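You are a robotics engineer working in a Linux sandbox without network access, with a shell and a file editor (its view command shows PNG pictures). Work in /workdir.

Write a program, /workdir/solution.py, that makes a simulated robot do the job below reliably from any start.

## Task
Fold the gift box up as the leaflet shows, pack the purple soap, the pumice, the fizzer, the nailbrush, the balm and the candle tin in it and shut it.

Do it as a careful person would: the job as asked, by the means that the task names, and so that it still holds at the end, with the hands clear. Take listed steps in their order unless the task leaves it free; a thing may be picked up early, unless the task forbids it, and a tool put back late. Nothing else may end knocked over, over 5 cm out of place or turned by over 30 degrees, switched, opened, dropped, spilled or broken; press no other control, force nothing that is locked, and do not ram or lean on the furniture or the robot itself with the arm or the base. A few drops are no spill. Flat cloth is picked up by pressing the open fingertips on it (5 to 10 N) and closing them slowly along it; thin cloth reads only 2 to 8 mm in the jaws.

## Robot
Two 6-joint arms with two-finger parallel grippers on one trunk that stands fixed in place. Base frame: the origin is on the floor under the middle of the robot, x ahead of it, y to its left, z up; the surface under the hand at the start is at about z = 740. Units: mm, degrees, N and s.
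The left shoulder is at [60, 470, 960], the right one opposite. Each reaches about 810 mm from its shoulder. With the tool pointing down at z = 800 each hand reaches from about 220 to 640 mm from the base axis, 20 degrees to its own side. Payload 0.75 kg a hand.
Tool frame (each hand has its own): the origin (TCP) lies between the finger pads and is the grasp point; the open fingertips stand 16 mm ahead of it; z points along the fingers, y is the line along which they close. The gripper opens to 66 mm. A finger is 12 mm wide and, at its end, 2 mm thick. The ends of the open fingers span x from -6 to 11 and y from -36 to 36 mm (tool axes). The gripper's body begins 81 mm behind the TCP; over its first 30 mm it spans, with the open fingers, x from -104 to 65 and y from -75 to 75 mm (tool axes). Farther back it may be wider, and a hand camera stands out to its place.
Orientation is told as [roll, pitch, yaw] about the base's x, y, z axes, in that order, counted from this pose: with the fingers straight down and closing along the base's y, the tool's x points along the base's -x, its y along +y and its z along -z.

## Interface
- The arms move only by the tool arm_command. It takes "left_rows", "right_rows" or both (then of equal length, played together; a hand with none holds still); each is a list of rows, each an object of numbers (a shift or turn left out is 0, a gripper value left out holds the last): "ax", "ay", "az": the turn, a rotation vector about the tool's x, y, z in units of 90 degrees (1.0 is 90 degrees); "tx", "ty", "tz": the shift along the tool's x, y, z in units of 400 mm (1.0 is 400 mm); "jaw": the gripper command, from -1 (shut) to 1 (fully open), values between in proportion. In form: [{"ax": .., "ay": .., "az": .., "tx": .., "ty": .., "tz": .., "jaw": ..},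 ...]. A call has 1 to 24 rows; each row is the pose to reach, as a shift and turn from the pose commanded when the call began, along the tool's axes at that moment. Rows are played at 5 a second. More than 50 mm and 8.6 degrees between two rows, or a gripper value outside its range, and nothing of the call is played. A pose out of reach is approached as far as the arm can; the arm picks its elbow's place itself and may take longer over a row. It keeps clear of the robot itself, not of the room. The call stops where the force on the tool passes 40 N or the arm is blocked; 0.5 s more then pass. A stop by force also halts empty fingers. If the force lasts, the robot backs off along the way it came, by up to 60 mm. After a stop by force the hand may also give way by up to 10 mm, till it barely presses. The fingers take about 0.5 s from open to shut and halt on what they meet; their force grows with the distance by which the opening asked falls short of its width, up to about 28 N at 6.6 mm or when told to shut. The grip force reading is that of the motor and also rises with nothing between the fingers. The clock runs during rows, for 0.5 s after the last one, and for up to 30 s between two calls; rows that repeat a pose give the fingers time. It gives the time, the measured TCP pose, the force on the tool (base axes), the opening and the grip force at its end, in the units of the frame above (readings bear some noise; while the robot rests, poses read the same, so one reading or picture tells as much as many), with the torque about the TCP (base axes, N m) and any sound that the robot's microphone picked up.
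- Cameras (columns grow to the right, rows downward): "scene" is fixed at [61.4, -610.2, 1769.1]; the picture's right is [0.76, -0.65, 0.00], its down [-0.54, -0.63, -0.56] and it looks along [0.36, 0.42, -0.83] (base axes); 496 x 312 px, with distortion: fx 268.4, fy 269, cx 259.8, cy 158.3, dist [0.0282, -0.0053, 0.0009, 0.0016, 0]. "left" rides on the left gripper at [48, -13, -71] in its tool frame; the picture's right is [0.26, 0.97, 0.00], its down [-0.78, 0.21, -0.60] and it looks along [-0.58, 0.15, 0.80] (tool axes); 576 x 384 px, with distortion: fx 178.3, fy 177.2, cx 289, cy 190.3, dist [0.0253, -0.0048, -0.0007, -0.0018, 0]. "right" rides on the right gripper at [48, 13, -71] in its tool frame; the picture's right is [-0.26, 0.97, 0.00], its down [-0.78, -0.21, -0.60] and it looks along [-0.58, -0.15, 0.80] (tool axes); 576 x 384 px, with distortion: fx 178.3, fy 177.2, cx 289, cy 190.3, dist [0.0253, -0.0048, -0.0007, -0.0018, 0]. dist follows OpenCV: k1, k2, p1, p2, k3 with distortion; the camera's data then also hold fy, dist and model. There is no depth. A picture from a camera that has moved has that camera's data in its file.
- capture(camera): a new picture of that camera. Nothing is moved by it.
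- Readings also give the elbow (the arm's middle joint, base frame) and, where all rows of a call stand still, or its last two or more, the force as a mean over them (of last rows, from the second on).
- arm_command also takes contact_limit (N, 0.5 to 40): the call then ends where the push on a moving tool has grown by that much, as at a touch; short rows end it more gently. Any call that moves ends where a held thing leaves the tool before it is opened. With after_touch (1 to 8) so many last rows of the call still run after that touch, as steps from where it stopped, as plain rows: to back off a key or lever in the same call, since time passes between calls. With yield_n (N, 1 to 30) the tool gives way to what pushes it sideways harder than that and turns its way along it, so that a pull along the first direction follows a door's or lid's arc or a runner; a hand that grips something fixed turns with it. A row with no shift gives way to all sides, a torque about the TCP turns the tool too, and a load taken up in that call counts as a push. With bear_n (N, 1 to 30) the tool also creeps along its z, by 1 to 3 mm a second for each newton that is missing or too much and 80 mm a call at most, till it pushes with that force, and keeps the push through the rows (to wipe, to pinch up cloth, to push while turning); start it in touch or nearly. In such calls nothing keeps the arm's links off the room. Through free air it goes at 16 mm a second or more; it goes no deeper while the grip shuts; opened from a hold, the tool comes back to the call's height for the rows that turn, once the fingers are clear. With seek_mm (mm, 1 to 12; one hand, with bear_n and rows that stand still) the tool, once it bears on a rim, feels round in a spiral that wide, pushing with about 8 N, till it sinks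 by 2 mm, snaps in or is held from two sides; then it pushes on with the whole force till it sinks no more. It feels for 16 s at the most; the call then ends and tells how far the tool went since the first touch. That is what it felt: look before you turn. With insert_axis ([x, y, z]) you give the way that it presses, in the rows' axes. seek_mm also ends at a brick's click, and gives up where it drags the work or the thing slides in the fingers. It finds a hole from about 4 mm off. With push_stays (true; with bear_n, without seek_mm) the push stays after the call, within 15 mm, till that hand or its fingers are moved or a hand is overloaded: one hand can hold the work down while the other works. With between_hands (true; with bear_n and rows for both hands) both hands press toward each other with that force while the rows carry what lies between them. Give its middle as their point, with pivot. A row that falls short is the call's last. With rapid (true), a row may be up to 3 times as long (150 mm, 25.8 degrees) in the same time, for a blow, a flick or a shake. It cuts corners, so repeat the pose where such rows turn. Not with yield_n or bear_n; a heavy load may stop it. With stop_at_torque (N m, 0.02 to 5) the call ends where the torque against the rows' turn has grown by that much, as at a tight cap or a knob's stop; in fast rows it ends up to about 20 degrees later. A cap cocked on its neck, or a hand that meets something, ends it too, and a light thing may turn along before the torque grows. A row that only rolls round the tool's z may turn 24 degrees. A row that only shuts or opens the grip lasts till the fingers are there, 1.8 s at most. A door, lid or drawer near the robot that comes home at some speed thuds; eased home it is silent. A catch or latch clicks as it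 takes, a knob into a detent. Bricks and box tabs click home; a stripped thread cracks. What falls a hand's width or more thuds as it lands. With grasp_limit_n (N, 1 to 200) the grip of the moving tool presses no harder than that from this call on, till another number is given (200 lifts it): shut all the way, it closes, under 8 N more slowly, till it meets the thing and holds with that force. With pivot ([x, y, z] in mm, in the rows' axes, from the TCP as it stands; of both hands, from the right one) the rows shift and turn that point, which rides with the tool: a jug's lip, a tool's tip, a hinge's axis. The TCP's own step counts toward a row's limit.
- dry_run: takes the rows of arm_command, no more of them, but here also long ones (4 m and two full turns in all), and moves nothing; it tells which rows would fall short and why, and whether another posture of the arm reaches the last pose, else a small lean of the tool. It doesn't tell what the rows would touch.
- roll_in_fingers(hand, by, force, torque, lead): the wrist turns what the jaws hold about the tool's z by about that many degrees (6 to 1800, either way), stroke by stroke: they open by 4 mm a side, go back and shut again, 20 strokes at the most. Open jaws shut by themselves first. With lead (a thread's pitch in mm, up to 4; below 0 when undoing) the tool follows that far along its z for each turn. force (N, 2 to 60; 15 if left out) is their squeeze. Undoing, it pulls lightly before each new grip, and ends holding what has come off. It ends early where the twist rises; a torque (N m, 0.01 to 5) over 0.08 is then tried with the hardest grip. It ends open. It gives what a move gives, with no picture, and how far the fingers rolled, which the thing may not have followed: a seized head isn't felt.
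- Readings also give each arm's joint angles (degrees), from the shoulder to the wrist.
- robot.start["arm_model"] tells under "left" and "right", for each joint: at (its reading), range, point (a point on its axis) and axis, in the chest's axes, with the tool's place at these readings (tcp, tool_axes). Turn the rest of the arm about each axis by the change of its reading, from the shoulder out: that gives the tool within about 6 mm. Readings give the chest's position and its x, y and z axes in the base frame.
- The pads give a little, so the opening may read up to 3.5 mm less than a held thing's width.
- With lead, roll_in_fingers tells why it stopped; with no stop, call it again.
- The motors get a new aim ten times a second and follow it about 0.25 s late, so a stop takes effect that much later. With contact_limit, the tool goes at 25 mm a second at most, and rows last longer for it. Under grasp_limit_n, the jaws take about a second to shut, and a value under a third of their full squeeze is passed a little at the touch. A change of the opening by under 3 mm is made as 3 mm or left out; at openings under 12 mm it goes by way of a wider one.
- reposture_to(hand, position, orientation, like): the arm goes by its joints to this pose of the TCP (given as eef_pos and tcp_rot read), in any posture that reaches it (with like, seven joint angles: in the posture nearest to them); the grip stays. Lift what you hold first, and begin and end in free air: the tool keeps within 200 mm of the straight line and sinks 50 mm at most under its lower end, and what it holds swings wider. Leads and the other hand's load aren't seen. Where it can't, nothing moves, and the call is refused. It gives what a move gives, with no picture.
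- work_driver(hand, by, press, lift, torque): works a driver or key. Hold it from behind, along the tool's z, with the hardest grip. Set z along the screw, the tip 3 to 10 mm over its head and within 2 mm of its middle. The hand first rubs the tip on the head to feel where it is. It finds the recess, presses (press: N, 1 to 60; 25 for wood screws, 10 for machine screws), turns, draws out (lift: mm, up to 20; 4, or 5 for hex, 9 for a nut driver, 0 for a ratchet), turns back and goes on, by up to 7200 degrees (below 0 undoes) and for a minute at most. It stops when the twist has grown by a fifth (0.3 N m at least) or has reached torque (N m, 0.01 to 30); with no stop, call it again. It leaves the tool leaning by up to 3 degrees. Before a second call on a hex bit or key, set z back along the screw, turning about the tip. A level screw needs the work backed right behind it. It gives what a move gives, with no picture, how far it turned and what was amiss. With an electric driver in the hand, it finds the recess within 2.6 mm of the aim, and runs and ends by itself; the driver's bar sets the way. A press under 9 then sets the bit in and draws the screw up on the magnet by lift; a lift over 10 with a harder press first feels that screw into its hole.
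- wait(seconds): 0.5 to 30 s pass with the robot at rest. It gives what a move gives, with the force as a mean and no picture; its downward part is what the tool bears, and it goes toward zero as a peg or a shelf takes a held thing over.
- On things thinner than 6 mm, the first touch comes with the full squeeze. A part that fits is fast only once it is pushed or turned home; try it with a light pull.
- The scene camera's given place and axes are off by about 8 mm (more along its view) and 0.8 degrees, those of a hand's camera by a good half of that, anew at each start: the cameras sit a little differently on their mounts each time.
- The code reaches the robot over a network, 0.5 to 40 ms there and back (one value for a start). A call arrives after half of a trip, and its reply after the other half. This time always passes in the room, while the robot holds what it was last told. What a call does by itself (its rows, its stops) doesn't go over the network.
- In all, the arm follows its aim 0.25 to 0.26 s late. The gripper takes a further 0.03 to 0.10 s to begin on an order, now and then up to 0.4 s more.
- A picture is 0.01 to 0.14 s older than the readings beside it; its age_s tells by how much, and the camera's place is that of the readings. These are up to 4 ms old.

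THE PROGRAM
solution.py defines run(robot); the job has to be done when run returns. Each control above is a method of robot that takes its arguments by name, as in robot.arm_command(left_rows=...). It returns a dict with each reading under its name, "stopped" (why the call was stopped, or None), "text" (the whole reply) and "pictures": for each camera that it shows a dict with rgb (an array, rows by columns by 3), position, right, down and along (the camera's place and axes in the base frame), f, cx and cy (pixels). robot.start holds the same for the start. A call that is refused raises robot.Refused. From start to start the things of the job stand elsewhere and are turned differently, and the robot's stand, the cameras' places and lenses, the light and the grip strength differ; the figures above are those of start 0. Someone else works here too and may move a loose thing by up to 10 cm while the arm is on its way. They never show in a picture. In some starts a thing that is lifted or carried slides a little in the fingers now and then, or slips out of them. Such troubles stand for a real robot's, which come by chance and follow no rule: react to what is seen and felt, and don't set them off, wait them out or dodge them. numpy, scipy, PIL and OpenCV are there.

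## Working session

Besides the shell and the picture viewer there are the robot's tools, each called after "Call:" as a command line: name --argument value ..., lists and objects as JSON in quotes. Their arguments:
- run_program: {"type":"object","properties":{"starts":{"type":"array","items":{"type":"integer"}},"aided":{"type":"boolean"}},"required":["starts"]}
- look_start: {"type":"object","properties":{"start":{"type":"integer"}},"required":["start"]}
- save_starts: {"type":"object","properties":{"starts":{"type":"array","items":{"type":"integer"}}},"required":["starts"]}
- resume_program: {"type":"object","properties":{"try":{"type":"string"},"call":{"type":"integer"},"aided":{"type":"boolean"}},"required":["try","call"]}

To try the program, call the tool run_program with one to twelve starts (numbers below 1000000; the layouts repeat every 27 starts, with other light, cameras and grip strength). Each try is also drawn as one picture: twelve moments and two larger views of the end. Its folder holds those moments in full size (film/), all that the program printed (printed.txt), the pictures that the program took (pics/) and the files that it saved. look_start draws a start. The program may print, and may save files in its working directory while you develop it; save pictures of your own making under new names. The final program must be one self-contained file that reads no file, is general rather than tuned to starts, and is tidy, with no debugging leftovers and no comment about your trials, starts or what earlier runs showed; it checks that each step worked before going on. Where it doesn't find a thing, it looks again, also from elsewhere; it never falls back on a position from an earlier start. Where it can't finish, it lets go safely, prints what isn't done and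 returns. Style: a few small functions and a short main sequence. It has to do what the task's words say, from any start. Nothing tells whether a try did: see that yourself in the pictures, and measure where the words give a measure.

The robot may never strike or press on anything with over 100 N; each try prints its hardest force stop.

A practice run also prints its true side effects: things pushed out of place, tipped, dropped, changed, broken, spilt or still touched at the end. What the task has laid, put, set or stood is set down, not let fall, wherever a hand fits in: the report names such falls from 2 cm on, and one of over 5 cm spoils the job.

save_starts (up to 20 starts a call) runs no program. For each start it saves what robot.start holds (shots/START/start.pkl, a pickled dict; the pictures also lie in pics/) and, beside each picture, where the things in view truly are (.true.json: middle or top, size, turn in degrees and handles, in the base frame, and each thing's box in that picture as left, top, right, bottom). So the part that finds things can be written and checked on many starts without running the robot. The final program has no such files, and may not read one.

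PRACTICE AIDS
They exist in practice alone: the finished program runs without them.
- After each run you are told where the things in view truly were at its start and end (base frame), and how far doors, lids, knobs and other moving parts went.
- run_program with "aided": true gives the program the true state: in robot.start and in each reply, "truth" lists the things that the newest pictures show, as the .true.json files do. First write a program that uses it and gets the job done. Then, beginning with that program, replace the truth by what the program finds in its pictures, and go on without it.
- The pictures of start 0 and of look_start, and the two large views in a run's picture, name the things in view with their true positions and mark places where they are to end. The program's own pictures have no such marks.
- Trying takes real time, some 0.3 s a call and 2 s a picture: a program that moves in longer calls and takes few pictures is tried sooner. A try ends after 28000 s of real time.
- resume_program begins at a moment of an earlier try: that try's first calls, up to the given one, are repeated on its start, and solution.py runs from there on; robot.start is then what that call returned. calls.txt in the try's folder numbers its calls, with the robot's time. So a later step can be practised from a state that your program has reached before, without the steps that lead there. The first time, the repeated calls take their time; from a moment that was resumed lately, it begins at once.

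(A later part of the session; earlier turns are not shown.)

```bash
cd /workdir; cat src/e_look.py src/g_pack.py src/h_main.py
```

```text
# ---------------------------------------------------------------- looking

# A view: the spot looked at (its y toward the hand's own side), the hand's tilt, swing and roll, and its distance.
WIDE_VIEWS = [((260, 400), 0, 0, 0, 230), ((450, 420), 0, 0, -5, 230), ((620, 300), 25, 0, 10, 245), ((400, 250), 0, 0, 55, 230)]
LOW_VIEWS = [((300, 130), 0, 0, -35, 150), ((400, 70), 25, -20, 60, 230), ((420, 170), 25, 50, 10, 170), ((400, 170), 10, 0, 130, 170)]


def viewing(side, spot, tilt, swing, roll, distance):
    s = -SIGN[side]
    point = np.array([spot[0], spot[1] * s, TABLE])
    R = rz(heading(point - shoulder(side)) + swing * s) @ ry(-tilt) @ DOWN @ rz(roll * s)
    return pose(R, point - distance * R[:, 2])


class Job:
    """The robot, and all that it knows of the box and the things."""

    def __init__(self, robot):
        self.rig, self.box = Rig(robot), Box(on_table(0, 0, 0))
        self.belief = Belief(self.rig, self.box)
        self.items, self.halves, self.creases, self.guesses, self.wary = {}, {}, [], [{}], True

    def pictures(self, views):
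        """Take both hands from view to view, for as long as pictures are wanted."""
        for view in views:
            self.rig.travel(jaw=dict.fromkeys(SIGN, OPEN), **{side: viewing(side, *view) for side in SIGN})
            self.rig.wait(0.5)
            for side in SIGN:
                yield Picture(self.rig, side)

    def box_views(self):
        low = LOW_VIEWS if self.rig.ceiling < 130 else []
        return low[:1] + WIDE_VIEWS[::-3] + low[1:]

    def survey(self):
        """Learn how the cameras sit from the hands' own fingers; then find the box, the leaflet and the things."""
        for picture in self.pictures(WIDE_VIEWS[1::-1]):
            self.belief.fit(picture, fingers=True)
        pictures = list(self.pictures(WIDE_VIEWS + LOW_VIEWS))
        if not self.locate_box(pictures[::-1]):
            raise Trouble("the box is not to be seen")
        card = tf(self.box.place, solid(-75, 75, -180, 340, CARD, CARD))
        for arm in self.rig.arms.values():
            plans = [picture.plan(picture.rgb, card) for picture in pictures if picture.arm is arm]
            arm.card_hue = np.median(np.concatenate([hue_of(rgb[clear > 0.9]) for rgb, clear in plans]), 0)
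        self.rig.table = Table(pictures, self.box)
        for name in ITEMS:
            self.spot(name, pictures)

    def locate_box(self, pictures):
        self.box.place = find_box(pictures, self.box)
        self.belief.loosen(25, {})
        return sum(self.belief.fit(picture, self.guesses) for picture in pictures) > 1

    def expect(self, creases, *outcomes):
        """Note which creases the next moves work on, and how they may come out besides as they are."""
        self.creases, self.guesses = creases, [{}] + [dict(zip(creases, angles)) for angles in outcomes]

    def know(self, angles):
        """Note creases whose angles are known from what the fingers felt."""
        self.box.angle.update(angles)
        self.expect([])

    def check(self, side):
        """Look once more from close by; a box that is not where it was calls for a new plan."""
        self.belief.loosen(4, dict.fromkeys(self.creases[:1], 2))
        self.belief.fit(Picture(self.rig, side))
        if self.belief.baffled and self.wary:
            self.wary = False
            raise Trouble("the box does not lie as it did")

    def review(self):
        """Look at the box after work on it until all is sure: from where the hands are, then from elsewhere."""
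        self.rig.rise()
        self.belief.loosen(14, {**{name: 2 for name in NAMES if abs(self.box.angle[name]) > 5}, **dict.fromkeys(self.creases, 9)})
        near = [side for side, arm in self.rig.arms.items() if abs(arm.aim[:3] - PARKED).max() > 1]
        pictures, seen = [], False
        for picture in itertools.chain((Picture(self.rig, side) for side in near), self.pictures(self.box_views())):
            pictures.append(picture)
            seen |= self.belief.fit(picture, self.guesses)
            if seen and self.belief.is_sure(self.creases[:1]):
                break
        if not (seen or self.locate_box(pictures[::-1])):
            raise Trouble("the box is not to be seen")
        self.rig.ceiling = max(110, max(corners[:, 2].max() for corners in self.box.corners()) - TABLE + 40)
        self.expect([])

    def spot(self, name, pictures):
        """Note where a thing shows best in these pictures; tells whether it shows."""
        others = [place[:2, 3] for other, place in self.items.items() if other != name]
        for score, place in sorted((find_item(picture, name, self.rig.table) for picture in pictures), key=lambda s: -s[0]):
            note("spot", name, score, place)
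            if score > 0.55 and all(np.linalg.norm(place[:2, 3] - other) > 20 for other in others):
                self.items[name] = place
                return True
        return False

    def seek(self, name):
        """Look for a thing from one view after the other."""
        self.items.pop(name, None)
        if not any(self.spot(name, [picture]) for picture in self.pictures(WIDE_VIEWS + self.box_views()[:1])):
            raise Trouble("the %s is not to be seen" % name)

# ---------------------------------------------------------------- moving the things

# In the box: a thing's place across it, and the heading along which the fingers hold it there.
# The first three share one half of the box, the last three the other.
SLOTS = {"pumice": (43, 0), "purple soap": (-7, 0), "balm": (-52, 90), "nailbrush": (3, 0), "candle tin": (-43, 90), "fizzer": (46, 90)}
FINGER_HEIGHT = 6


def width_of(name):
    return np.ptp(ITEMS[name].outline[:, 1])


def outline_in_box(job, name):
    return tf(inv(job.box.place) @ job.items[name], ITEMS[name].outline)


def is_packed(job, name):
    """Whether a thing lies in the box and leaves room for the wings and the flap."""
    return name in job.items and (abs(outline_in_box(job, name)[:, :2] - [0, 4]) < [80, 83]).all()


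def gripping_item(place, way, floor=0):
    """The hand astride a thing, turned, tilted and leaning so, with its lowest fingertip on the floor."""
    turn, tilt, lean = way
    height = floor + OPEN / 2 * np.sin(np.radians(abs(lean))) + 5 * np.sin(np.radians(abs(tilt)))
    return tool_at(place[:3, 3] + [0, 0, height], straddling(heading(place[:3, 0]) + turn, lean, tilt))


def item_ways(name, tilts=(0,), leans=(0,), skews=(0,)):
    turns = [(turn, 0) for turn in range(0, 360, 30)] if is_round(name) else [(90 * flip + s, s) for flip in FLIPS for s in skews]
    return [((turn, tilt, lean), 0.4 * abs(tilt) + 1.5 * abs(lean) + abs(skew)) for turn, skew in turns for tilt in tilts for lean in leans]


def take(job, side, name, way, floor=0):
    """Come over a thing, look at it again, grip it and lift it."""
    rig, arm, before = job.rig, job.rig.arms[side], job.items[name]
    rig.travel(jaw={side: min(OPEN, width_of(name) + (12 if floor else 24))}, **{side: raised(gripping_item(before, way), 110)})
    if not job.spot(name, [Picture(rig, side)]) or np.linalg.norm((job.items[name] - before)[:2, 3]) > 25:
        raise Trouble("the %s does not lie where it did" % name)
    turn = wrapped(heading(job.items[name][:3, 0]) - heading(before[:3, 0]), 180) * (not is_round(name))
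    grip = gripping_item(on_table(*job.items[name][:2, 3], heading(before[:3, 0]) + turn), way, floor)
    rig.follow(side, [raised(grip, 40), raised(grip, 30)], 30)
    rig.follow(side, [raised(grip, 10)])
    if arm.lag() > 5:
        raise Trouble("a finger came down on the %s" % name)
    level = rig.land(side, grip, fingertip(), 0)
    rig.follow(side, [raised(grip, level + FINGER_HEIGHT)] * 2)
    rig.follow(side, [raised(grip, level + FINGER_HEIGHT)] * 4, jaw=[0], limit=22)
    note("take", name, side, way, "level %.1f w %.1f" % (level, arm.width))
    must_hold(arm, name)
    outline = tf(job.items[name], ITEMS[name].outline) + [0, 0, floor]
    arm.load = tf(inv(raised(grip, FINGER_HEIGHT)), np.r_[outline, outline + [0, 0, ITEMS[name].height]])
    rig.follow(side, [raised(grip, 45)], 15)
    must_hold(arm, name)


def must_hold(arm, name):
    if arm.width < 10:
        arm.load = arm.load[:0]
    if not -12 < arm.width - width_of(name) < 8:
        raise Trouble("the %s is not held well" % name)


def set_down(job, side, name, grip, place):
    """Lower the thing into its place and let go."""
    must_hold(job.rig.arms[side], name)
    job.rig.follow(side, [raised(grip, 36)], 20)
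    job.rig.put_down(side)
    job.items[name] = place
    job.rig.follow(side, [raised(grip, 105)], 30)


def blank_track(job):
    """Points of the flat blank wherever it may yet be taken."""
    places = [between(job.box.place, home(job.box, "sides"), f) for f in np.linspace(0, 1, 6)] + [home(job.box, key) for key in HOMES]
    return cKDTree(np.concatenate([tf(place, OUTLINE[1][::3]) for place in places])[:, :2])


def is_handy(job, point):
    """Whether a thing there is out of the blank's way and can be taken from straight above."""
    reach = min(np.linalg.norm((point - shoulder(side))[:2]) for side in SIGN)
    return (point[0] > 265 and reach < 565 and job.rig.gap(point[None])[0] > 95
            and (job.box.angle["front"] > 45 or blank_track(job).query(point[:2])[0] > 80))


def park(job, name):
    """Put a thing down on bare table toward the end where it lies, as far from the others as can be."""
    rig, place = job.rig, job.items[name]
    others = cKDTree([p[:3, 3] for other, p in job.items.items() if other != name])
    row = [np.array([x, y * np.sign(place[1, 3]), TABLE]) for x in range(280, 621, 20) for y in (490, 510)]
    spots = [(min(others.query(p)[0], 130) - 0.02 * np.linalg.norm(p - place[:3, 3]), p) for p in row
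             if is_handy(job, p) and others.query(p)[0] > 75 and rig.table.is_bare(p + [0, 40 * np.sign(p[1]), 0])]
    spots = sorted(spots, key=lambda s: -s[0])[:8:2]

    def moved(side, spot):
        turn = heading(spot - shoulder(side)) - heading(place[:3, 3] - shoulder(side))
        return on_table(*spot[:2], heading(place[:3, 0]) + turn)

    ways = item_ways(name, range(-40, 41, 10), (-9, 0, 9), (-28, -14, 0, 14, 28))
    side, (way, target) = choose(rig, lambda side: [
        ([raised(gripping_item(p, way), h) for p in (place, moved(side, spot)) for h in (0, 110)],
         cost - 0.5 * merit, OPEN, 24, (way, moved(side, spot))) for merit, spot in spots for way, cost in ways])
    take(job, side, name, way)
    rig.follow(side, [raised(gripping_item(target, way), 45)], 25)
    set_down(job, side, name, gripping_item(target, way), target)


def slot(job, name):
    """A thing's place in the box; those on the lid's side of the table go to the back."""
    if not job.halves:
        first, second = np.split(np.array([outline_in_box(job, other)[:, 1].mean() for other in SLOTS]), 2)
        job.halves = dict(zip(SLOTS, np.repeat([44, -35] if first.sum() > second.sum() else [-35, 44], 3)))
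    return job.box.place @ pose(rz(SLOTS[name][1] + 90), (SLOTS[name][0], job.halves[name], 0))


def pack(job, name):
    """Carry a thing low, round the raised lid, into its place in the box."""
    rig, box, place = job.rig, job.box, job.items[name]
    u, v = outline_in_box(job, name).mean(0)[:2]
    within = max(abs(u), abs(v)) < 85
    if not (within or is_handy(job, place[:3, 3])):
        return park(job, name)
    near = -175 * np.sign(box.place[0, 0])

    def route(flip, turn):
        """Above the table, above the walls, and on the floor of the box."""
        R = straddling(box.yaw() + 90 - 90 * flip)
        corners = [(0.7 * near, 420, 55), (near, 300, 74), (near, 60, 74)] if v > 100 else [(np.clip(u, -50, 50), -160, 72)]
        end = gripping_item(slot(job, name), (turn, 0, 0), CARD)
        return [tool_at(box.point(*corner), R) for corner in ([] if within else corners)] + [raised(end, 70), end]

    def options(side):
        grips = [(gripping_item(place, way), way) for way, _ in item_ways(name)]
        return [([grip, raised(grip, 110), *path, raised(path[-1], 105)], 0.05 * np.linalg.norm(untwist(inv(grip) @ path[0])[3:]),
                 width_of(name), 60, (way, flip, turn))
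                for flip in FLIPS for turn in (90, 270) for path in [route(flip, turn)] for grip, way in grips
                if np.linalg.norm(untwist(inv(path[0]) @ path[-1])[3:]) < 100]

    side, (way, flip, turn) = choose(rig, options)
    take(job, side, name, way, CARD * within)
    rig.follow(side, [raised(rig.arms[side].goal(), 28 * within)] + route(flip, turn)[:-1], 25)
    job.belief.loosen(3, {})
    job.belief.fit(Picture(rig, side))
    set_down(job, side, name, route(flip, turn)[-1], slot(job, name))
    picture = Picture(rig, side)
    job.belief.loosen(3, {})
    job.belief.fit(picture)
    job.spot(name, [picture])
    rig.follow(side, [raised(T, 40) for T in route(flip, turn)[-3::-1]], 40)

# ---------------------------------------------------------------- the job

# Where the hands have room for each kind of work, for a blank whose lid lies to the left.
HOMES = {"sides": (395, -70, 0), "back ears": (365, 25, 0), "front ears": (365, -25, 0), "front": (398, -45, 0),
         "lid": (410, -10, -3), "packing": (402, 0, -3)}


def home(box, key):
    x, y, yaw = HOMES[key]
    return on_table(x, y, yaw) if box.place[0, 0] > 0 else on_table(x, -y, 180 - yaw)


def work_on_box(job, what, place, done, act):
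    """Do a step until it shows as done; where the hands lack room, the box is moved first."""
    job.wary = True
    for _ in range(7):
        if done():
            return
        mark(job, what)
        try:
            try:
                act()
            except NoRoom as trouble:
                note("no room", trouble)
                carry(job, home(job.box, place))
        except Trouble as trouble:
            note("TROUBLE", trouble)
            job.rig.free()
        job.review()
    if not done():
        raise Trouble("could not " + what)


def work_on_item(job, what, name, done, act):
    """Move a thing until it shows where it belongs; after a mishap it is looked for anew."""
    for _ in range(6):
        if name not in job.items:
            job.seek(name)
        if done():
            return
        mark(job, what + " " + name)
        try:
            try:
                act(job, name)
            except NoRoom as trouble:
                note("no room", trouble)
                if act is park:
                    raise
                carry(job, home(job.box, "packing"))
                job.review()
        except Trouble as trouble:
            note("TROUBLE", trouble)
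            job.rig.free()
            job.items.pop(name, None)
    raise Trouble("could not %s the %s" % (what, name))


def bend(job, name, place, goal, press=0):
    """Prise a panel up, fold it and iron its crease, as far as it takes to make it stay at the goal."""
    angle = job.box.angle

    def act():
        if angle[name] < 9:
            lever(job, name)
        elif angle[name] < 65:
            fold(job, name)
        else:
            iron(job, name, 158, press)

    work_on_box(job, "fold up the " + name, place, lambda: angle[name] >= goal, act)


def clear_table(job):
    for name in sorted(ITEMS, key=lambda name: -job.items[name][0, 3] if name in job.items else 0):
        work_on_item(job, "put aside", name, lambda: is_handy(job, job.items[name][:3, 3]), park)


def fold_sides(job):
    box = job.box
    work_on_box(job, "prise up a side", "sides", lambda: max(box.angle["side+"], box.angle["side-"]) > 9,
                lambda: lever(job, "side+", "side-"))
    work_on_box(job, "straighten the blank", "sides",
                lambda: max(box.angle["side+"], box.angle["side-"]) > 65 or (abs(untwist(inv(box.place) @ home(box, "sides"))) < [30, 40, 1, 1, 1, 8]).all(),
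                lambda: carry(job, home(box, "sides")))
    for name in ("side+", "side-"):
        bend(job, name, "sides", 9)
    for name in ("side+", "side-"):
        bend(job, name, "sides", 82, 11)


def fold_front(job):
    angle = job.box.angle
    bend(job, "inner", "front", 9)
    for end in ("back", "front"):
        for name in (end + " ear+", end + " ear-"):
            work_on_box(job, "fold in the " + name, end + " ears", lambda: angle[name] > 75, lambda: fold_ear(job, name))
    work_on_box(job, "roll the front wall", "front", lambda: job.rig.clicks >= 2, lambda: roll_front(job))


def fold_lid(job):
    bend(job, "flap", "lid", 65)
    for name in ("wing+", "wing-"):
        bend(job, name, "lid", 9)
    for name in ("wing+", "wing-"):
        bend(job, name, "lid", 86, 5)
    work_on_box(job, "raise the back wall", "lid", lambda: job.box.angle["back"] > 24, lambda: raise_back(job))


def pack_things(job):
    for name in SLOTS:
        work_on_item(job, "pack", name, lambda: is_packed(job, name), pack)


def shut_box(job):
    angle = job.box.angle
    work_on_box(job, "shut the lid", "packing", lambda: angle["back"] + angle["lid"] > 175, lambda: shut_lid(job))


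STEPS = [clear_table, fold_sides, fold_front, fold_lid, pack_things, shut_box]


def run(robot):
    job = Job(robot)
    steps = [Job.survey] + STEPS
    try:
        while steps:
            steps[0](job)
            steps.pop(0)
    except (Trouble, robot.Refused) as trouble:
        print("Not done: %s (%s)" % (", ".join(step.__name__.replace("_", " ") for step in steps), trouble))
        job.rig.free()
    job.rig.travel()
```

```bash
cd /workdir; cat src/f_fold.py
```

```text
# ---------------------------------------------------------------- folding

TILTS, FLIPS = (-24, -12, 0, 12, 24), (1, -1)


def on_arc(radius, angle, behind=CARD / 2):
    """In a crease's frame, a point just behind a panel that stands at this angle."""
    return ry(-angle) @ [radius, 0, -behind]


def across(box, name, point, along, lean, tilt, flip, tip, skew=0):
    """The pose of a hand set across a crease, with a fingertip at a point of the crease's frame."""
    crease = box.crease(name)
    return tool_at(tf(crease, np.add(point, [0, along, 0])), straddling(heading(-crease[:3, 0]) + skew, lean, tilt, flip), tip)


def pinching(box, name, radius, along, tilt, flip, lead=0):
    """The pose of a hand that holds a panel by its faces; untilted, the fingers point at the crease."""
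    F = box.crease(name) @ pose(ry(-box.angle[name]))
    R = F[:3, :3] @ ry(-lead) @ np.array([[0, 0, -1], [-1, 0, 0], [0, 1, 0]]) @ ry(tilt) @ rz(90 - 90 * flip)
    return tool_at(tf(F, (radius, along, 0)), R)


def behind(box, T, back=45, up=0):
    """A pose shifted toward the lid's end of the box, and up."""
    return pose(p=box.place[:3, :3] @ (0, back, up)) @ T


def awkward(way):
    return (way[0] / 20) ** 2 + 0.4 * abs(way[1])


def alongs(name):
    """Where along its crease a panel may be taken."""
    return (-60, -30, 0, 30, 60) if name.startswith("side") else (0,)


def hover(job, side, T, jaw):
    """Bring one hand over its work, with the other out of the way, and look."""
    job.rig.travel(jaw={side: jaw}, **{side: raised(T, 110)})
    job.rig.follow(side, [raised(T, 50)], 25)
    job.check(side)


def lever(job, *names):
    """Prise a flat panel, the handiest of these, off the table: one finger stands in its crease, the other lifts its edge."""
    rig, box, trim = job.rig, job.box, 0

    def grip(name, lean, way):
        return across(box, name, (-6, 0, 0), way[0], lean + trim, *way[1:], fingertip(-way[2], reach_of(name) + 6))

    side, (name, way) = choose(rig, lambda side: [
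        ([grip(name, -3, way), grip(name, 48, way), rig.arms[side].pressing(grip(name, 48, way), down(19))], awkward(way), OPEN, -35, (name, way))
        for name in names for way in itertools.product(alongs(name), TILTS, FLIPS)])
    arm, width = rig.arms[side], reach_of(name)
    tip = fingertip(-way[2], width + 6)
    job.expect([name], [20])
    hover(job, side, grip(name, 0, way), OPEN)
    for _ in range(5):
        level = rig.land(side, grip(name, -3.5, way), tip, 19, min(OPEN, width + 14))
        outward, before, lean = box.crease(name)[:3, 0], arm.now(), 0
        rig.follow(side, [(raised(grip(name, a, way), level), down(19)) for a in np.linspace(-3, -1, 5)], 12, tip, width - 14, 13)
        while lean < 48 and arm.width > width - 8 and arm.squeeze > 4:
            rig.follow(side, [(raised(grip(name, a, way), level), down(19) - 5 * outward) for a in lean + np.linspace(0, 12, 8)], 12, tip)
            lean += 12
        drift = (tf(arm.now(), fingertip()) - tf(before, fingertip())) @ outward
        note("lever", name, side, way, "level %.1f lean %d w %.1f drift %.1f trim %.1f" % (level, lean, arm.width, drift, trim))
        bent = lean > 36 or (lean > 24 and arm.squeeze > 4)
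        rig.follow(side, [raised(grip(name, lean, way), level + 4)], 12, tip)
        rig.follow(side, [raised(grip(name, lean + 2, way), level + h) for h in (10, 16, 24, 32, 40, 48, 55, 55, 55, 55)], 12, tip, OPEN, 200)
        rig.follow(side, [raised(grip(name, 0, way), 60)])
        if bent:
            return job.know({name: 19})
        trim += 1.5 * np.sign(drift) * (lean <= 12)
        job.check(side)


def fold_ways(box, name, places):
    """Ways to take a prised-up panel: where along it, the hand's tilt, which finger is behind, how deep."""
    depth = np.clip(reach_of(name) * np.sin(np.radians(box.angle[name])), 0, 22)
    return list(itertools.product(places, TILTS, FLIPS, [depth]))


def gripping(box, name, angle, way):
    """The upright hand that shuts on a panel at this angle, with the outer finger behind its edge."""
    width, (along, tilt, flip, depth) = reach_of(name), way
    gap = min(depth / np.tan(np.radians(angle)), width * np.cos(np.radians(angle)))
    return across(box, name, on_arc(width, angle, 0) - [0, 0, depth], along, 0, tilt, flip, fingertip(flip, gap + CARD))


def gape(box, name):
    return OPEN if box.angle[name] < 65 else 34


def astride(box, name, way):
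    """The upright, open hand with a panel between its fingers."""
    point = on_arc(reach_of(name), box.angle[name], 0) + [12, 0, -way[3]]
    return across(box, name, point, way[0], 0, *way[1:3], fingertip(way[2], gape(box, name)))


def leaning(box, name, lean, way, front=0):
    """The hand that holds a panel by its faces and leans it over, with the front wall raised so far."""
    point = on_arc(reach_of(name) - way[3], 90 + lean - np.clip(lean, 0, 6) - front, 0)
    return across(box.altered({"front": front}) if front else box, name, point, way[0], lean, *way[1:3], fingertip())


def must_pinch(arm, name):
    if arm.width < 0.8:
        raise Trouble("the %s is not between the fingers" % name)


def stand_up(job, side, name, way):
    """Shut the fingers on a prised-up panel while rising, so that it stands up between them."""
    rig, box = job.rig, job.box
    angle, tip, level = box.angle[name], fingertip(-way[2], OPEN), 0
    if angle < 25:
        level = rig.land(side, astride(box, name, way), tip, 0)
    else:
        rig.follow(side, [astride(box, name, way)])
    angles = np.degrees(np.arctan2(1, np.linspace(1 / np.tan(np.radians(angle)), 0, int(abs(90 - angle) / 8) + 3)))
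    path = [raised(gripping(box, name, a, way), level + lift) for a, lift in zip(angles, np.linspace(1, 10, len(angles)))]
    rig.follow(side, path[:1] * 2 + path, tip=tip, jaw=[0], limit=22)
    rig.follow(side, path[-1:] * 2 + [raised(path[-1], -6)], limit=200)
    note("stand", name, side, way, "level %.1f w %.1f" % (level, rig.arms[side].width))
    must_pinch(rig.arms[side], name)
    return level


def fold(job, name):
    """Take a prised-up panel by its faces and lean it over, so that it springs back to nearly upright."""
    rig, box = job.rig, job.box
    side, way = choose(rig, lambda side: [([astride(box, name, way), leaning(box, name, 52, way)], awkward(way), OPEN, -20, way)
                                          for way in fold_ways(box, name, alongs(name))])
    job.expect([name], [48], [77])
    hover(job, side, astride(box, name, way), gape(box, name))
    level = stand_up(job, side, name, way)
    rig.follow(side, [raised(leaning(box, name, a, way), level + 4 - a / 13) for a in np.linspace(0, 52, 6)])
    rig.wait(2)
    rig.follow(side, [raised(leaning(box, name, a, way), level) for a in np.linspace(52, -5, 6)])
    rig.follow(side, [leaning(box, name, -5, way)] * 3 + [raised(leaning(box, name, -5, way), 55)], 25, jaw=[30])


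def ironing(box, name, angle, way):
    """The shut, leaning hand that rests on a panel's edge with the back of a finger."""
    return across(box, name, on_arc(reach_of(name), angle), way[0], 48, *way[1:3], np.array([3.4, -8 * way[2], 2]))


def iron(job, name, end, press):
    """Press a standing panel far over by its edge: the push is nearly straight down, so the box stays put."""
    rig, box, start = job.rig, job.box, job.box.angle[name]
    side, way = choose(rig, lambda side: [([ironing(box, name, a, way) for a in (start, end)], awkward(way), 0, -10, way)
                                          for way in itertools.product(alongs(name), TILTS, FLIPS)])
    ears = [ear for ear in PANELS if PANELS[ear][0] == name]
    job.expect([name] + ears, [88, -15, -15], [90, -33, -33], [112, -40, -40])
    rig.travel(jaw={side: 0}, **{side: raised(ironing(box, name, start, way), 60)})
    inward, tip = -box.crease(name)[:3, 0], np.array([3.4, -8 * way[2], 2])
    rig.follow(side, [raised(ironing(box, name, start, way), 6), (ironing(box, name, start, way), down(5) + inward)] + [
        (ironing(box, name, a, way), down(np.interp(a, [105, 135], [17, press])) + inward * np.interp(a, [100, 130], [5, 0]))
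        for a in np.linspace(start, end, 14)], 12, tip)
    rig.wait(3)
    note("ironed", name, side, way, tf(inv(box.crease(name)) @ rig.arms[side].now(), tip))
    rig.follow(side, [ironing(box, name, a, way) for a in np.linspace(end, 90, 5)] + [raised(ironing(box, name, 90, way), 30)])


def carry(job, target):
    """Move the box along the table by a side wall, toward a place."""
    rig, box = job.rig, job.box

    def grips(name, way, share):
        return [leaning(box.altered(place=between(box.place, target, f)), name, 0, way) for f in np.linspace(0, share, 5)]

    side, (name, way, share) = choose(rig, lambda side: [
        ([astride(box, name, way)] + grips(name, way, share)[::2], awkward(way) + 90 * (1 - share), 40, 50, (name, way, share))
        for name in ("side+", "side-") if box.angle[name] > 9 for way in fold_ways(box, name, alongs(name)) for share in (1, 0.5)])
    job.expect([name], [max(48, box.angle[name])])
    hover(job, side, astride(box, name, way), gape(box, name))
    level = stand_up(job, side, name, way)
    path = [raised(T, level) for T in grips(name, way, share)]
    rig.follow(side, [raised(T, 2) for T in path] + path[-1:])
    box.place = between(box.place, target, share)
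    rig.follow(side, path[-1:] * 3, jaw=[gape(box, name)])
    rig.follow(side, [raised(path[-1], 50)], 25)


def take_places(job, options, spots, jaw, floor, press):
    """One hand comes to press the card down at one of the spots, the other over the start of its work."""
    rig, box = job.rig, job.box

    def holds(hand):
        return [([tool_at(box.point(*spot, CARD), R)], cost, 0, floor, (spot, R))
                for spot in spots for R, cost in natural_turns(hand, box.point(*spot, 0))]

    side, (start, way), (spot, R) = choose_pair(rig, options, holds)
    holder, hold = OTHER[side], tool_at(box.point(*spot, CARD / 2), R)
    lift = TABLE + 120 - min(tf(T, fingertip())[2] for T in (start, hold))
    rig.travel(jaw={side: jaw, holder: 0}, **{side: raised(start, lift), holder: raised(hold, lift)})
    job.check(holder)
    rig.move(**{side: rig.arms[side].line([raised(start, 50)], 25), holder: rig.arms[holder].line([raised(hold, 50)], 25)})
    rig.land(holder, tool_at(box.point(*spot, CARD / 2), R), fingertip(), press)
    job.check(side)
    return side, way


def let_go(job, holder):
    job.rig.follow(holder, [job.rig.arms[holder].goal()])
    job.rig.rise()


def fold_ear(job, name):
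    """Pinch an ear from above and twist it round while the other hand keeps the blank from turning."""
    rig, box, end = job.rig, job.box, 152
    wall, up = PANELS[name][0], np.sign(box.crease(name)[2, 1])

    def grip(angle, flip, stand=87):
        return pinching(box.altered({name: angle, wall: stand}), name, 44, 6 * up, 90 * up, flip, 3 * (angle > box.angle[name]))

    def options(hand):
        paths = {flip: [grip(a, flip) for a in np.linspace(box.angle[name], end, 6)] for flip in FLIPS}
        return [(poses, 0, 10, 60, (poses[0], flip)) for flip, poses in paths.items()]

    job.expect([name], [-60], [-30], [0], [40])
    side, flip = take_places(job, options, [(0, -117 if name.startswith("back") else 120)], 60, 60, 12)
    start = box.angle[name]
    rig.follow(side, [grip(start, flip, box.angle[wall])])
    rig.follow(side, [grip(start, flip, box.angle[wall])], jaw=0)
    must_pinch(rig.arms[side], name)
    rig.follow(side, [grip(a, flip) for a in np.linspace(start, end, 12)])
    rig.wait(4)
    note("ear", name, side, flip, start, "w %.1f" % rig.arms[side].width)
    must_pinch(rig.arms[side], name)
    job.know({name: 89})
    rig.follow(side, [grip(a, flip) for a in np.linspace(end, 88, 6)])
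    rig.follow(side, [grip(88, flip)], jaw=24)
    let_go(job, OTHER[side])


def scooping(box, angle, way):
    """The open hand, leaning outward, whose outer finger is behind the front wall."""
    radius, lean = np.interp(angle, [15, 45], [44, 38]), np.interp(angle, [15, 60], [-52, -60])
    return across(box, "front", on_arc(radius, angle, 2), way[0], lean, *way[1:3], fingertip(way[2], OPEN))


def tucking(box, total, way):
    """The pose and the opening with one finger behind the front wall and one on the inner wall, rolled so far."""
    front, rim, radius, height = (np.interp(total, [140, 180, 230, 270], values) for values in (
        [83, 80, 83, 90], [0, 6, 25, 80], [32, 33, 33, 33], [37, 34, 26, 20]))
    inner = on_arc(51, front, 0) + on_arc(6.9, front + rim, 0) + on_arc(radius, total, 2)
    outer = on_arc(height, front, 2)
    width = np.linalg.norm(inner - outer) - 1
    return across(box, "front", outer, way[0], -heading((inner - outer)[::2] * [-1, 1]), *way[1:3], fingertip(way[2], width)), width


def rim_pressing(box, way, shift=0):
    """The shut hand that stands on the rim near one end, leaning off that end, with its tips' edges across the rim."""
    end, tilt, swing, flip = way
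    return tool_at(box.point(64 * end, -85 + shift, 56), rz(box.yaw() + swing) @ ry(tilt * end) @ DOWN @ rz(90 * flip))


def lift_front(job, side, way):
    """Bend the inner wall and lift the front wall by it, till that stays up far enough for a finger to get behind."""
    rig, box = job.rig, job.box
    level = stand_up(job, side, "inner", way)
    rig.follow(side, [(raised(leaning(box, "inner", a, way), level), down(4)) for a in np.linspace(0, 34, 4)])
    rig.wait(3)
    rig.follow(side, [raised(leaning(box, "inner", 34 - a / 9, way, a), level) for a in np.linspace(0, 62, 8)], 6)
    rig.wait(2)
    peek(job, side, "lifted")
    rig.follow(side, [raised(leaning(box, "inner", 5, way, 30), level)])
    rig.follow(side, [raised(leaning(box, "inner", 5, way, 30), level)] * 3, jaw=[OPEN])
    peek(job, side, "let go")
    return level


def tuck_front(job, side, way, start, level):
    """Push the front wall upright with one finger, roll the inner wall down with the other, and squeeze the two."""
    rig, box = job.rig, job.box
    crease = box.crease("front")[:3, :3]
    rig.follow(side, [(raised(scooping(box, a, way), level), crease @ on_arc(0, a, -4.5 * (a > 20))) for a in np.linspace(start, 88, 12)], 8)
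    peek(job, side, "scooped")
    rig.follow(side, [(raised(tucking(box, 140, way)[0], level), crease @ [-3, 0, -2])] * 4, jaw=[OPEN, tucking(box, 140, way)[1]])
    for totals in np.split(np.linspace(144, 270, 20), 5):
        poses, widths = zip(*[tucking(box, t, way) for t in totals])
        force = crease @ [-np.interp(totals[-1], [190, 270], [2, 6]), 0, -3]
        rig.follow(side, [(raised(T, level), force) for T in poses], 5, jaw=[rig.arms[side].jaw, *widths])
        peek(job, side, "tuck %.0f" % totals[-1])
    rig.follow(side, [(raised(poses[-1], level), force)] * 6, jaw=[0])
    peek(job, side, "squeezed")


def lock_front(job, side, way):
    """While one hand eases its squeeze of the double wall, the other presses the rim flat, so that the tabs click in."""
    rig, box, presser = job.rig, job.box, OTHER[side]
    stay, hold = (rig.arms[side].goal(), down(6)), rig.arms[presser].goal()
    box.angle.update(front=90, rim=60, inner=120)
    rig.follow(side, [stay] * 2)
    rig.follow(presser, [hold, raised(hold, 25), behind(box, hold, 70, 100)], 25)
    rig.move(**{presser: rig.arms[presser].swing([rig.arms[presser].solve(behind(box, rim_pressing(box, way), 170, 60))])})
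    for back in (90, 0):
        rig.follow(presser, [behind(box, rim_pressing(box, way), back, 25)], 25)
        job.belief.loosen(6, {})
        job.belief.fit(Picture(rig, presser))
    for shift in (0, 5, -5):
        T = rim_pressing(box, way, shift)
        rig.follow(presser, [raised(T, 12), raised(T, 5), (T, down(6)), (T, down(22)), (T, down(22))])
        peek(job, presser, "on rim")
        for limit in (14, 8, 4):
            rig.follow(side, [stay] * 4, limit=limit)
        rig.follow(side, [stay] * 4, jaw=[13])
        peek(job, presser, "eased")
        if rig.clicks >= 2:
            job.know({"front": 89, "rim": 88, "inner": 92})
            break
        rig.follow(side, [stay] * 4, jaw=[0], limit=200)
        rig.follow(presser, [raised(T, 12)])
    rig.follow(side, [stay[0]] * 4, jaw=[30 if rig.clicks >= 2 else OPEN])
    rig.follow(presser, [raised(T, 20), behind(box, T, 90, 40)], 20)


def roll_front(job):
    """Raise the front wall, unless it stands already, roll the inner wall down over the ears and lock it."""
    rig, box = job.rig, job.box
    flat, start = box.angle["front"] < 18, max(12, box.angle["front"] - 18)

    def poses(way):
        first = ([astride(box, "inner", way), leaning(box, "inner", 34, way), leaning(box, "inner", 27, way, 62)] if flat
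                 else [scooping(box, start, way) @ pose(p=(0, 0, -45))])
        return first + [scooping(box, 25, way), tucking(box, 268, way)[0]]

    options = [(poses(way), 0.2 * abs(way[1]), 30, 10, (poses(way)[0], way)) for way in fold_ways(box, "inner", (-28, 28))]
    presses = [(rim_pressing(box, way), way) for way in itertools.product(FLIPS, (30, 38), range(-40, 41, 20), FLIPS)]
    side, (first, way), press = choose_pair(
        rig, lambda hand: [(path[-1:], cost - room, 10, 10, result) for room, cost, path, _, result in ranked(rig, hand, options)],
        lambda hand: [([behind(box, T, 170, 60), T, rig.arms[hand].pressing(T, down(22))], 0.2 * abs(way[2]), 0, 0, way)
                      for T, way in presses])
    note("roll", side, way, press)
    job.expect(["front", "rim", "inner"], [0, 0, 50], [26, 3, 62], [50, 30, 75], [89, 48, 112])
    take_places(job, lambda hand: [o for o in options if hand == side and o[4][1] == way], [(0, 35), (0, 55)], OPEN, 50, 20)
    if not flat:
        rig.follow(side, [first], 25)
    tuck_front(job, side, way, start, lift_front(job, side, way) if flat else 0)
    lock_front(job, side, press)


def shutting(box, total, way):
    """The shut hand behind the lid, when back wall and lid together are folded so far."""
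    swing, roll = way
    back = min(total, 90)
    along, under, lean = (np.interp(total, [17, 50, 90, 180], values) for values in (
        [302, 293, 282, 272], [16, 6, 3, 2], [60, 62, 48, 22]))
    point = tf(box.altered({"back": back, "lid": total - back}).panel("lid"), (0, along, -under))
    return tool_at(point, rz(box.yaw() - 90 + swing) @ ry(-lean) @ DOWN @ rz(roll))


def shutting_ways(box, totals):
    return [([shutting(box, a, way) for a in totals], 0.2 * abs(way[0]), 0, 8, way)
            for way in itertools.product((-30, 0, 30), range(0, 360, 90))]


def raise_back(job):
    """Lift the lid by one of its wings, then push it upright from behind, which folds the back wall up."""
    rig, box = job.rig, job.box

    def grip(angle, way):
        name, tilt, flip = way
        back = np.sign(box.crease(name)[:3, 1] @ box.place[:3, 1])
        return pinching(box.altered({"back": angle, "lid": 0}), name, 24, -28 * back, tilt * back, flip)

    start = box.angle["back"]
    job.expect(["back"], [17], [40])
    side, way = take_places(job, lambda hand: [
        ([grip(a, way) for a in (start, 30, 60)], 0, 30, 10, (grip(start, way), way))
        for way in itertools.product(("wing+", "wing-"), (20, 32, 44), FLIPS)], [(0, -10), (-30, -10), (30, -10)], 30, 62, 16)
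    arm = rig.arms[side]
    rig.follow(side, [grip(start, way)])
    rig.follow(side, [grip(start, way)], jaw=0)
    must_pinch(arm, way[0])
    rig.follow(side, [grip(a, way) for a in np.linspace(start, 60, 8)], 15)
    rig.wait(2)
    rig.follow(side, [grip(a, way) for a in np.linspace(60, 32, 4)], 15)
    rig.follow(side, [grip(32, way)] * 2 + [grip(32, way) @ pose(p=(0, 0, -110))], 25, jaw=[30])
    job.belief.loosen(3, {"back": 8, "lid": 1})
    job.belief.fit(Picture(rig, side), [{"back": a} for a in (0, 17, 30)])
    start = box.angle["back"]
    if start < 10:
        raise Trouble("the lid did not stay up")
    _, way = choose(rig, lambda hand: shutting_ways(box, (start, 60, 94)) if hand == side else [])
    rig.move(jaw={side: 0}, **{side: arm.swing([arm.solve(behind(box, shutting(box, start, way), 45, 130))])})
    rig.follow(side, [behind(box, shutting(box, start, way))], 30)
    rig.follow(side, [shutting(box, a, way) for a in np.linspace(start, 94, 8)], 15)
    rig.wait(3)
    rig.follow(side, [shutting(box, a, way) for a in np.linspace(94, 38, 5)] + [behind(box, shutting(box, 38, way))], 20)
    let_go(job, OTHER[side])


def fronting(box, way, y, z):
    """The shut hand that points at the box from in front of it."""
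    return across(box, "front", (-91.5 - y, 0, z - CARD / 2), way[0], -55, *way[1:3], fingertip())


def shut_lid(job):
    """One hand pushes the lid over from behind; the other steadies the box, then bends the flap in behind the front wall."""
    rig, box = job.rig, job.box
    start = box.angle["back"] + box.angle["lid"]
    side, way, guide = choose_pair(
        rig, lambda hand: shutting_ways(box, (start, 90, 135, 168)),
        lambda hand: [([fronting(box, way, -84, 55), fronting(box, way, -72, 64)], awkward(way), 0, 15, way)
                      for way in itertools.product([0], TILTS, FLIPS)])
    helper, arm = OTHER[side], rig.arms[side]
    job.expect(["lid", "back"], [10, 50], [45, 55], [72, 85], [90, 90])
    rig.travel(jaw={side: 0, helper: 0}, **{side: behind(box, shutting(box, start, way)), helper: fronting(box, guide, -150, 120)})
    job.check(helper)
    rig.follow(helper, [fronting(box, guide, -84, 80), fronting(box, guide, -84, 63), (fronting(box, guide, -84, 55), down(12))])
    rig.follow(side, [shutting(box, a, way) for a in np.linspace(start, 140, 10)], 18)
    peek(job, helper, "140")
    rig.follow(helper, [fronting(box, guide, -84, 58), fronting(box, guide, -108, 80)])
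    rig.follow(side, [shutting(box, a, way) for a in (150, 161)])
    peek(job, helper, "161")
    rig.follow(helper, [fronting(box, guide, -66, 82)], 6)
    peek(job, helper, "flap in")
    rig.move(**{side: arm.line([shutting(box, 173, way)], 4), helper: rig.arms[helper].line([fronting(box, guide, -66, 65)], 2)})
    peek(job, helper, "173")
    note("lid short by %.1f" % arm.lag())
    rig.follow(helper, [fronting(box, guide, -125, 75)])
    if arm.lag() < 8:
        rig.follow(side, [shutting(box, 177, way)], 4)
    if arm.lag() < 8:
        rig.follow(side, [(shutting(box, 180, way), down(10))], 4)
        rig.wait(2)
        peek(job, helper, "pressed")
        note("lid short by %.1f" % arm.lag())
    rig.follow(side, [shutting(box, a, way) for a in (172, 160, 140)], 12)
    rig.follow(helper, [fronting(box, guide, -170, 120)], 25)
```

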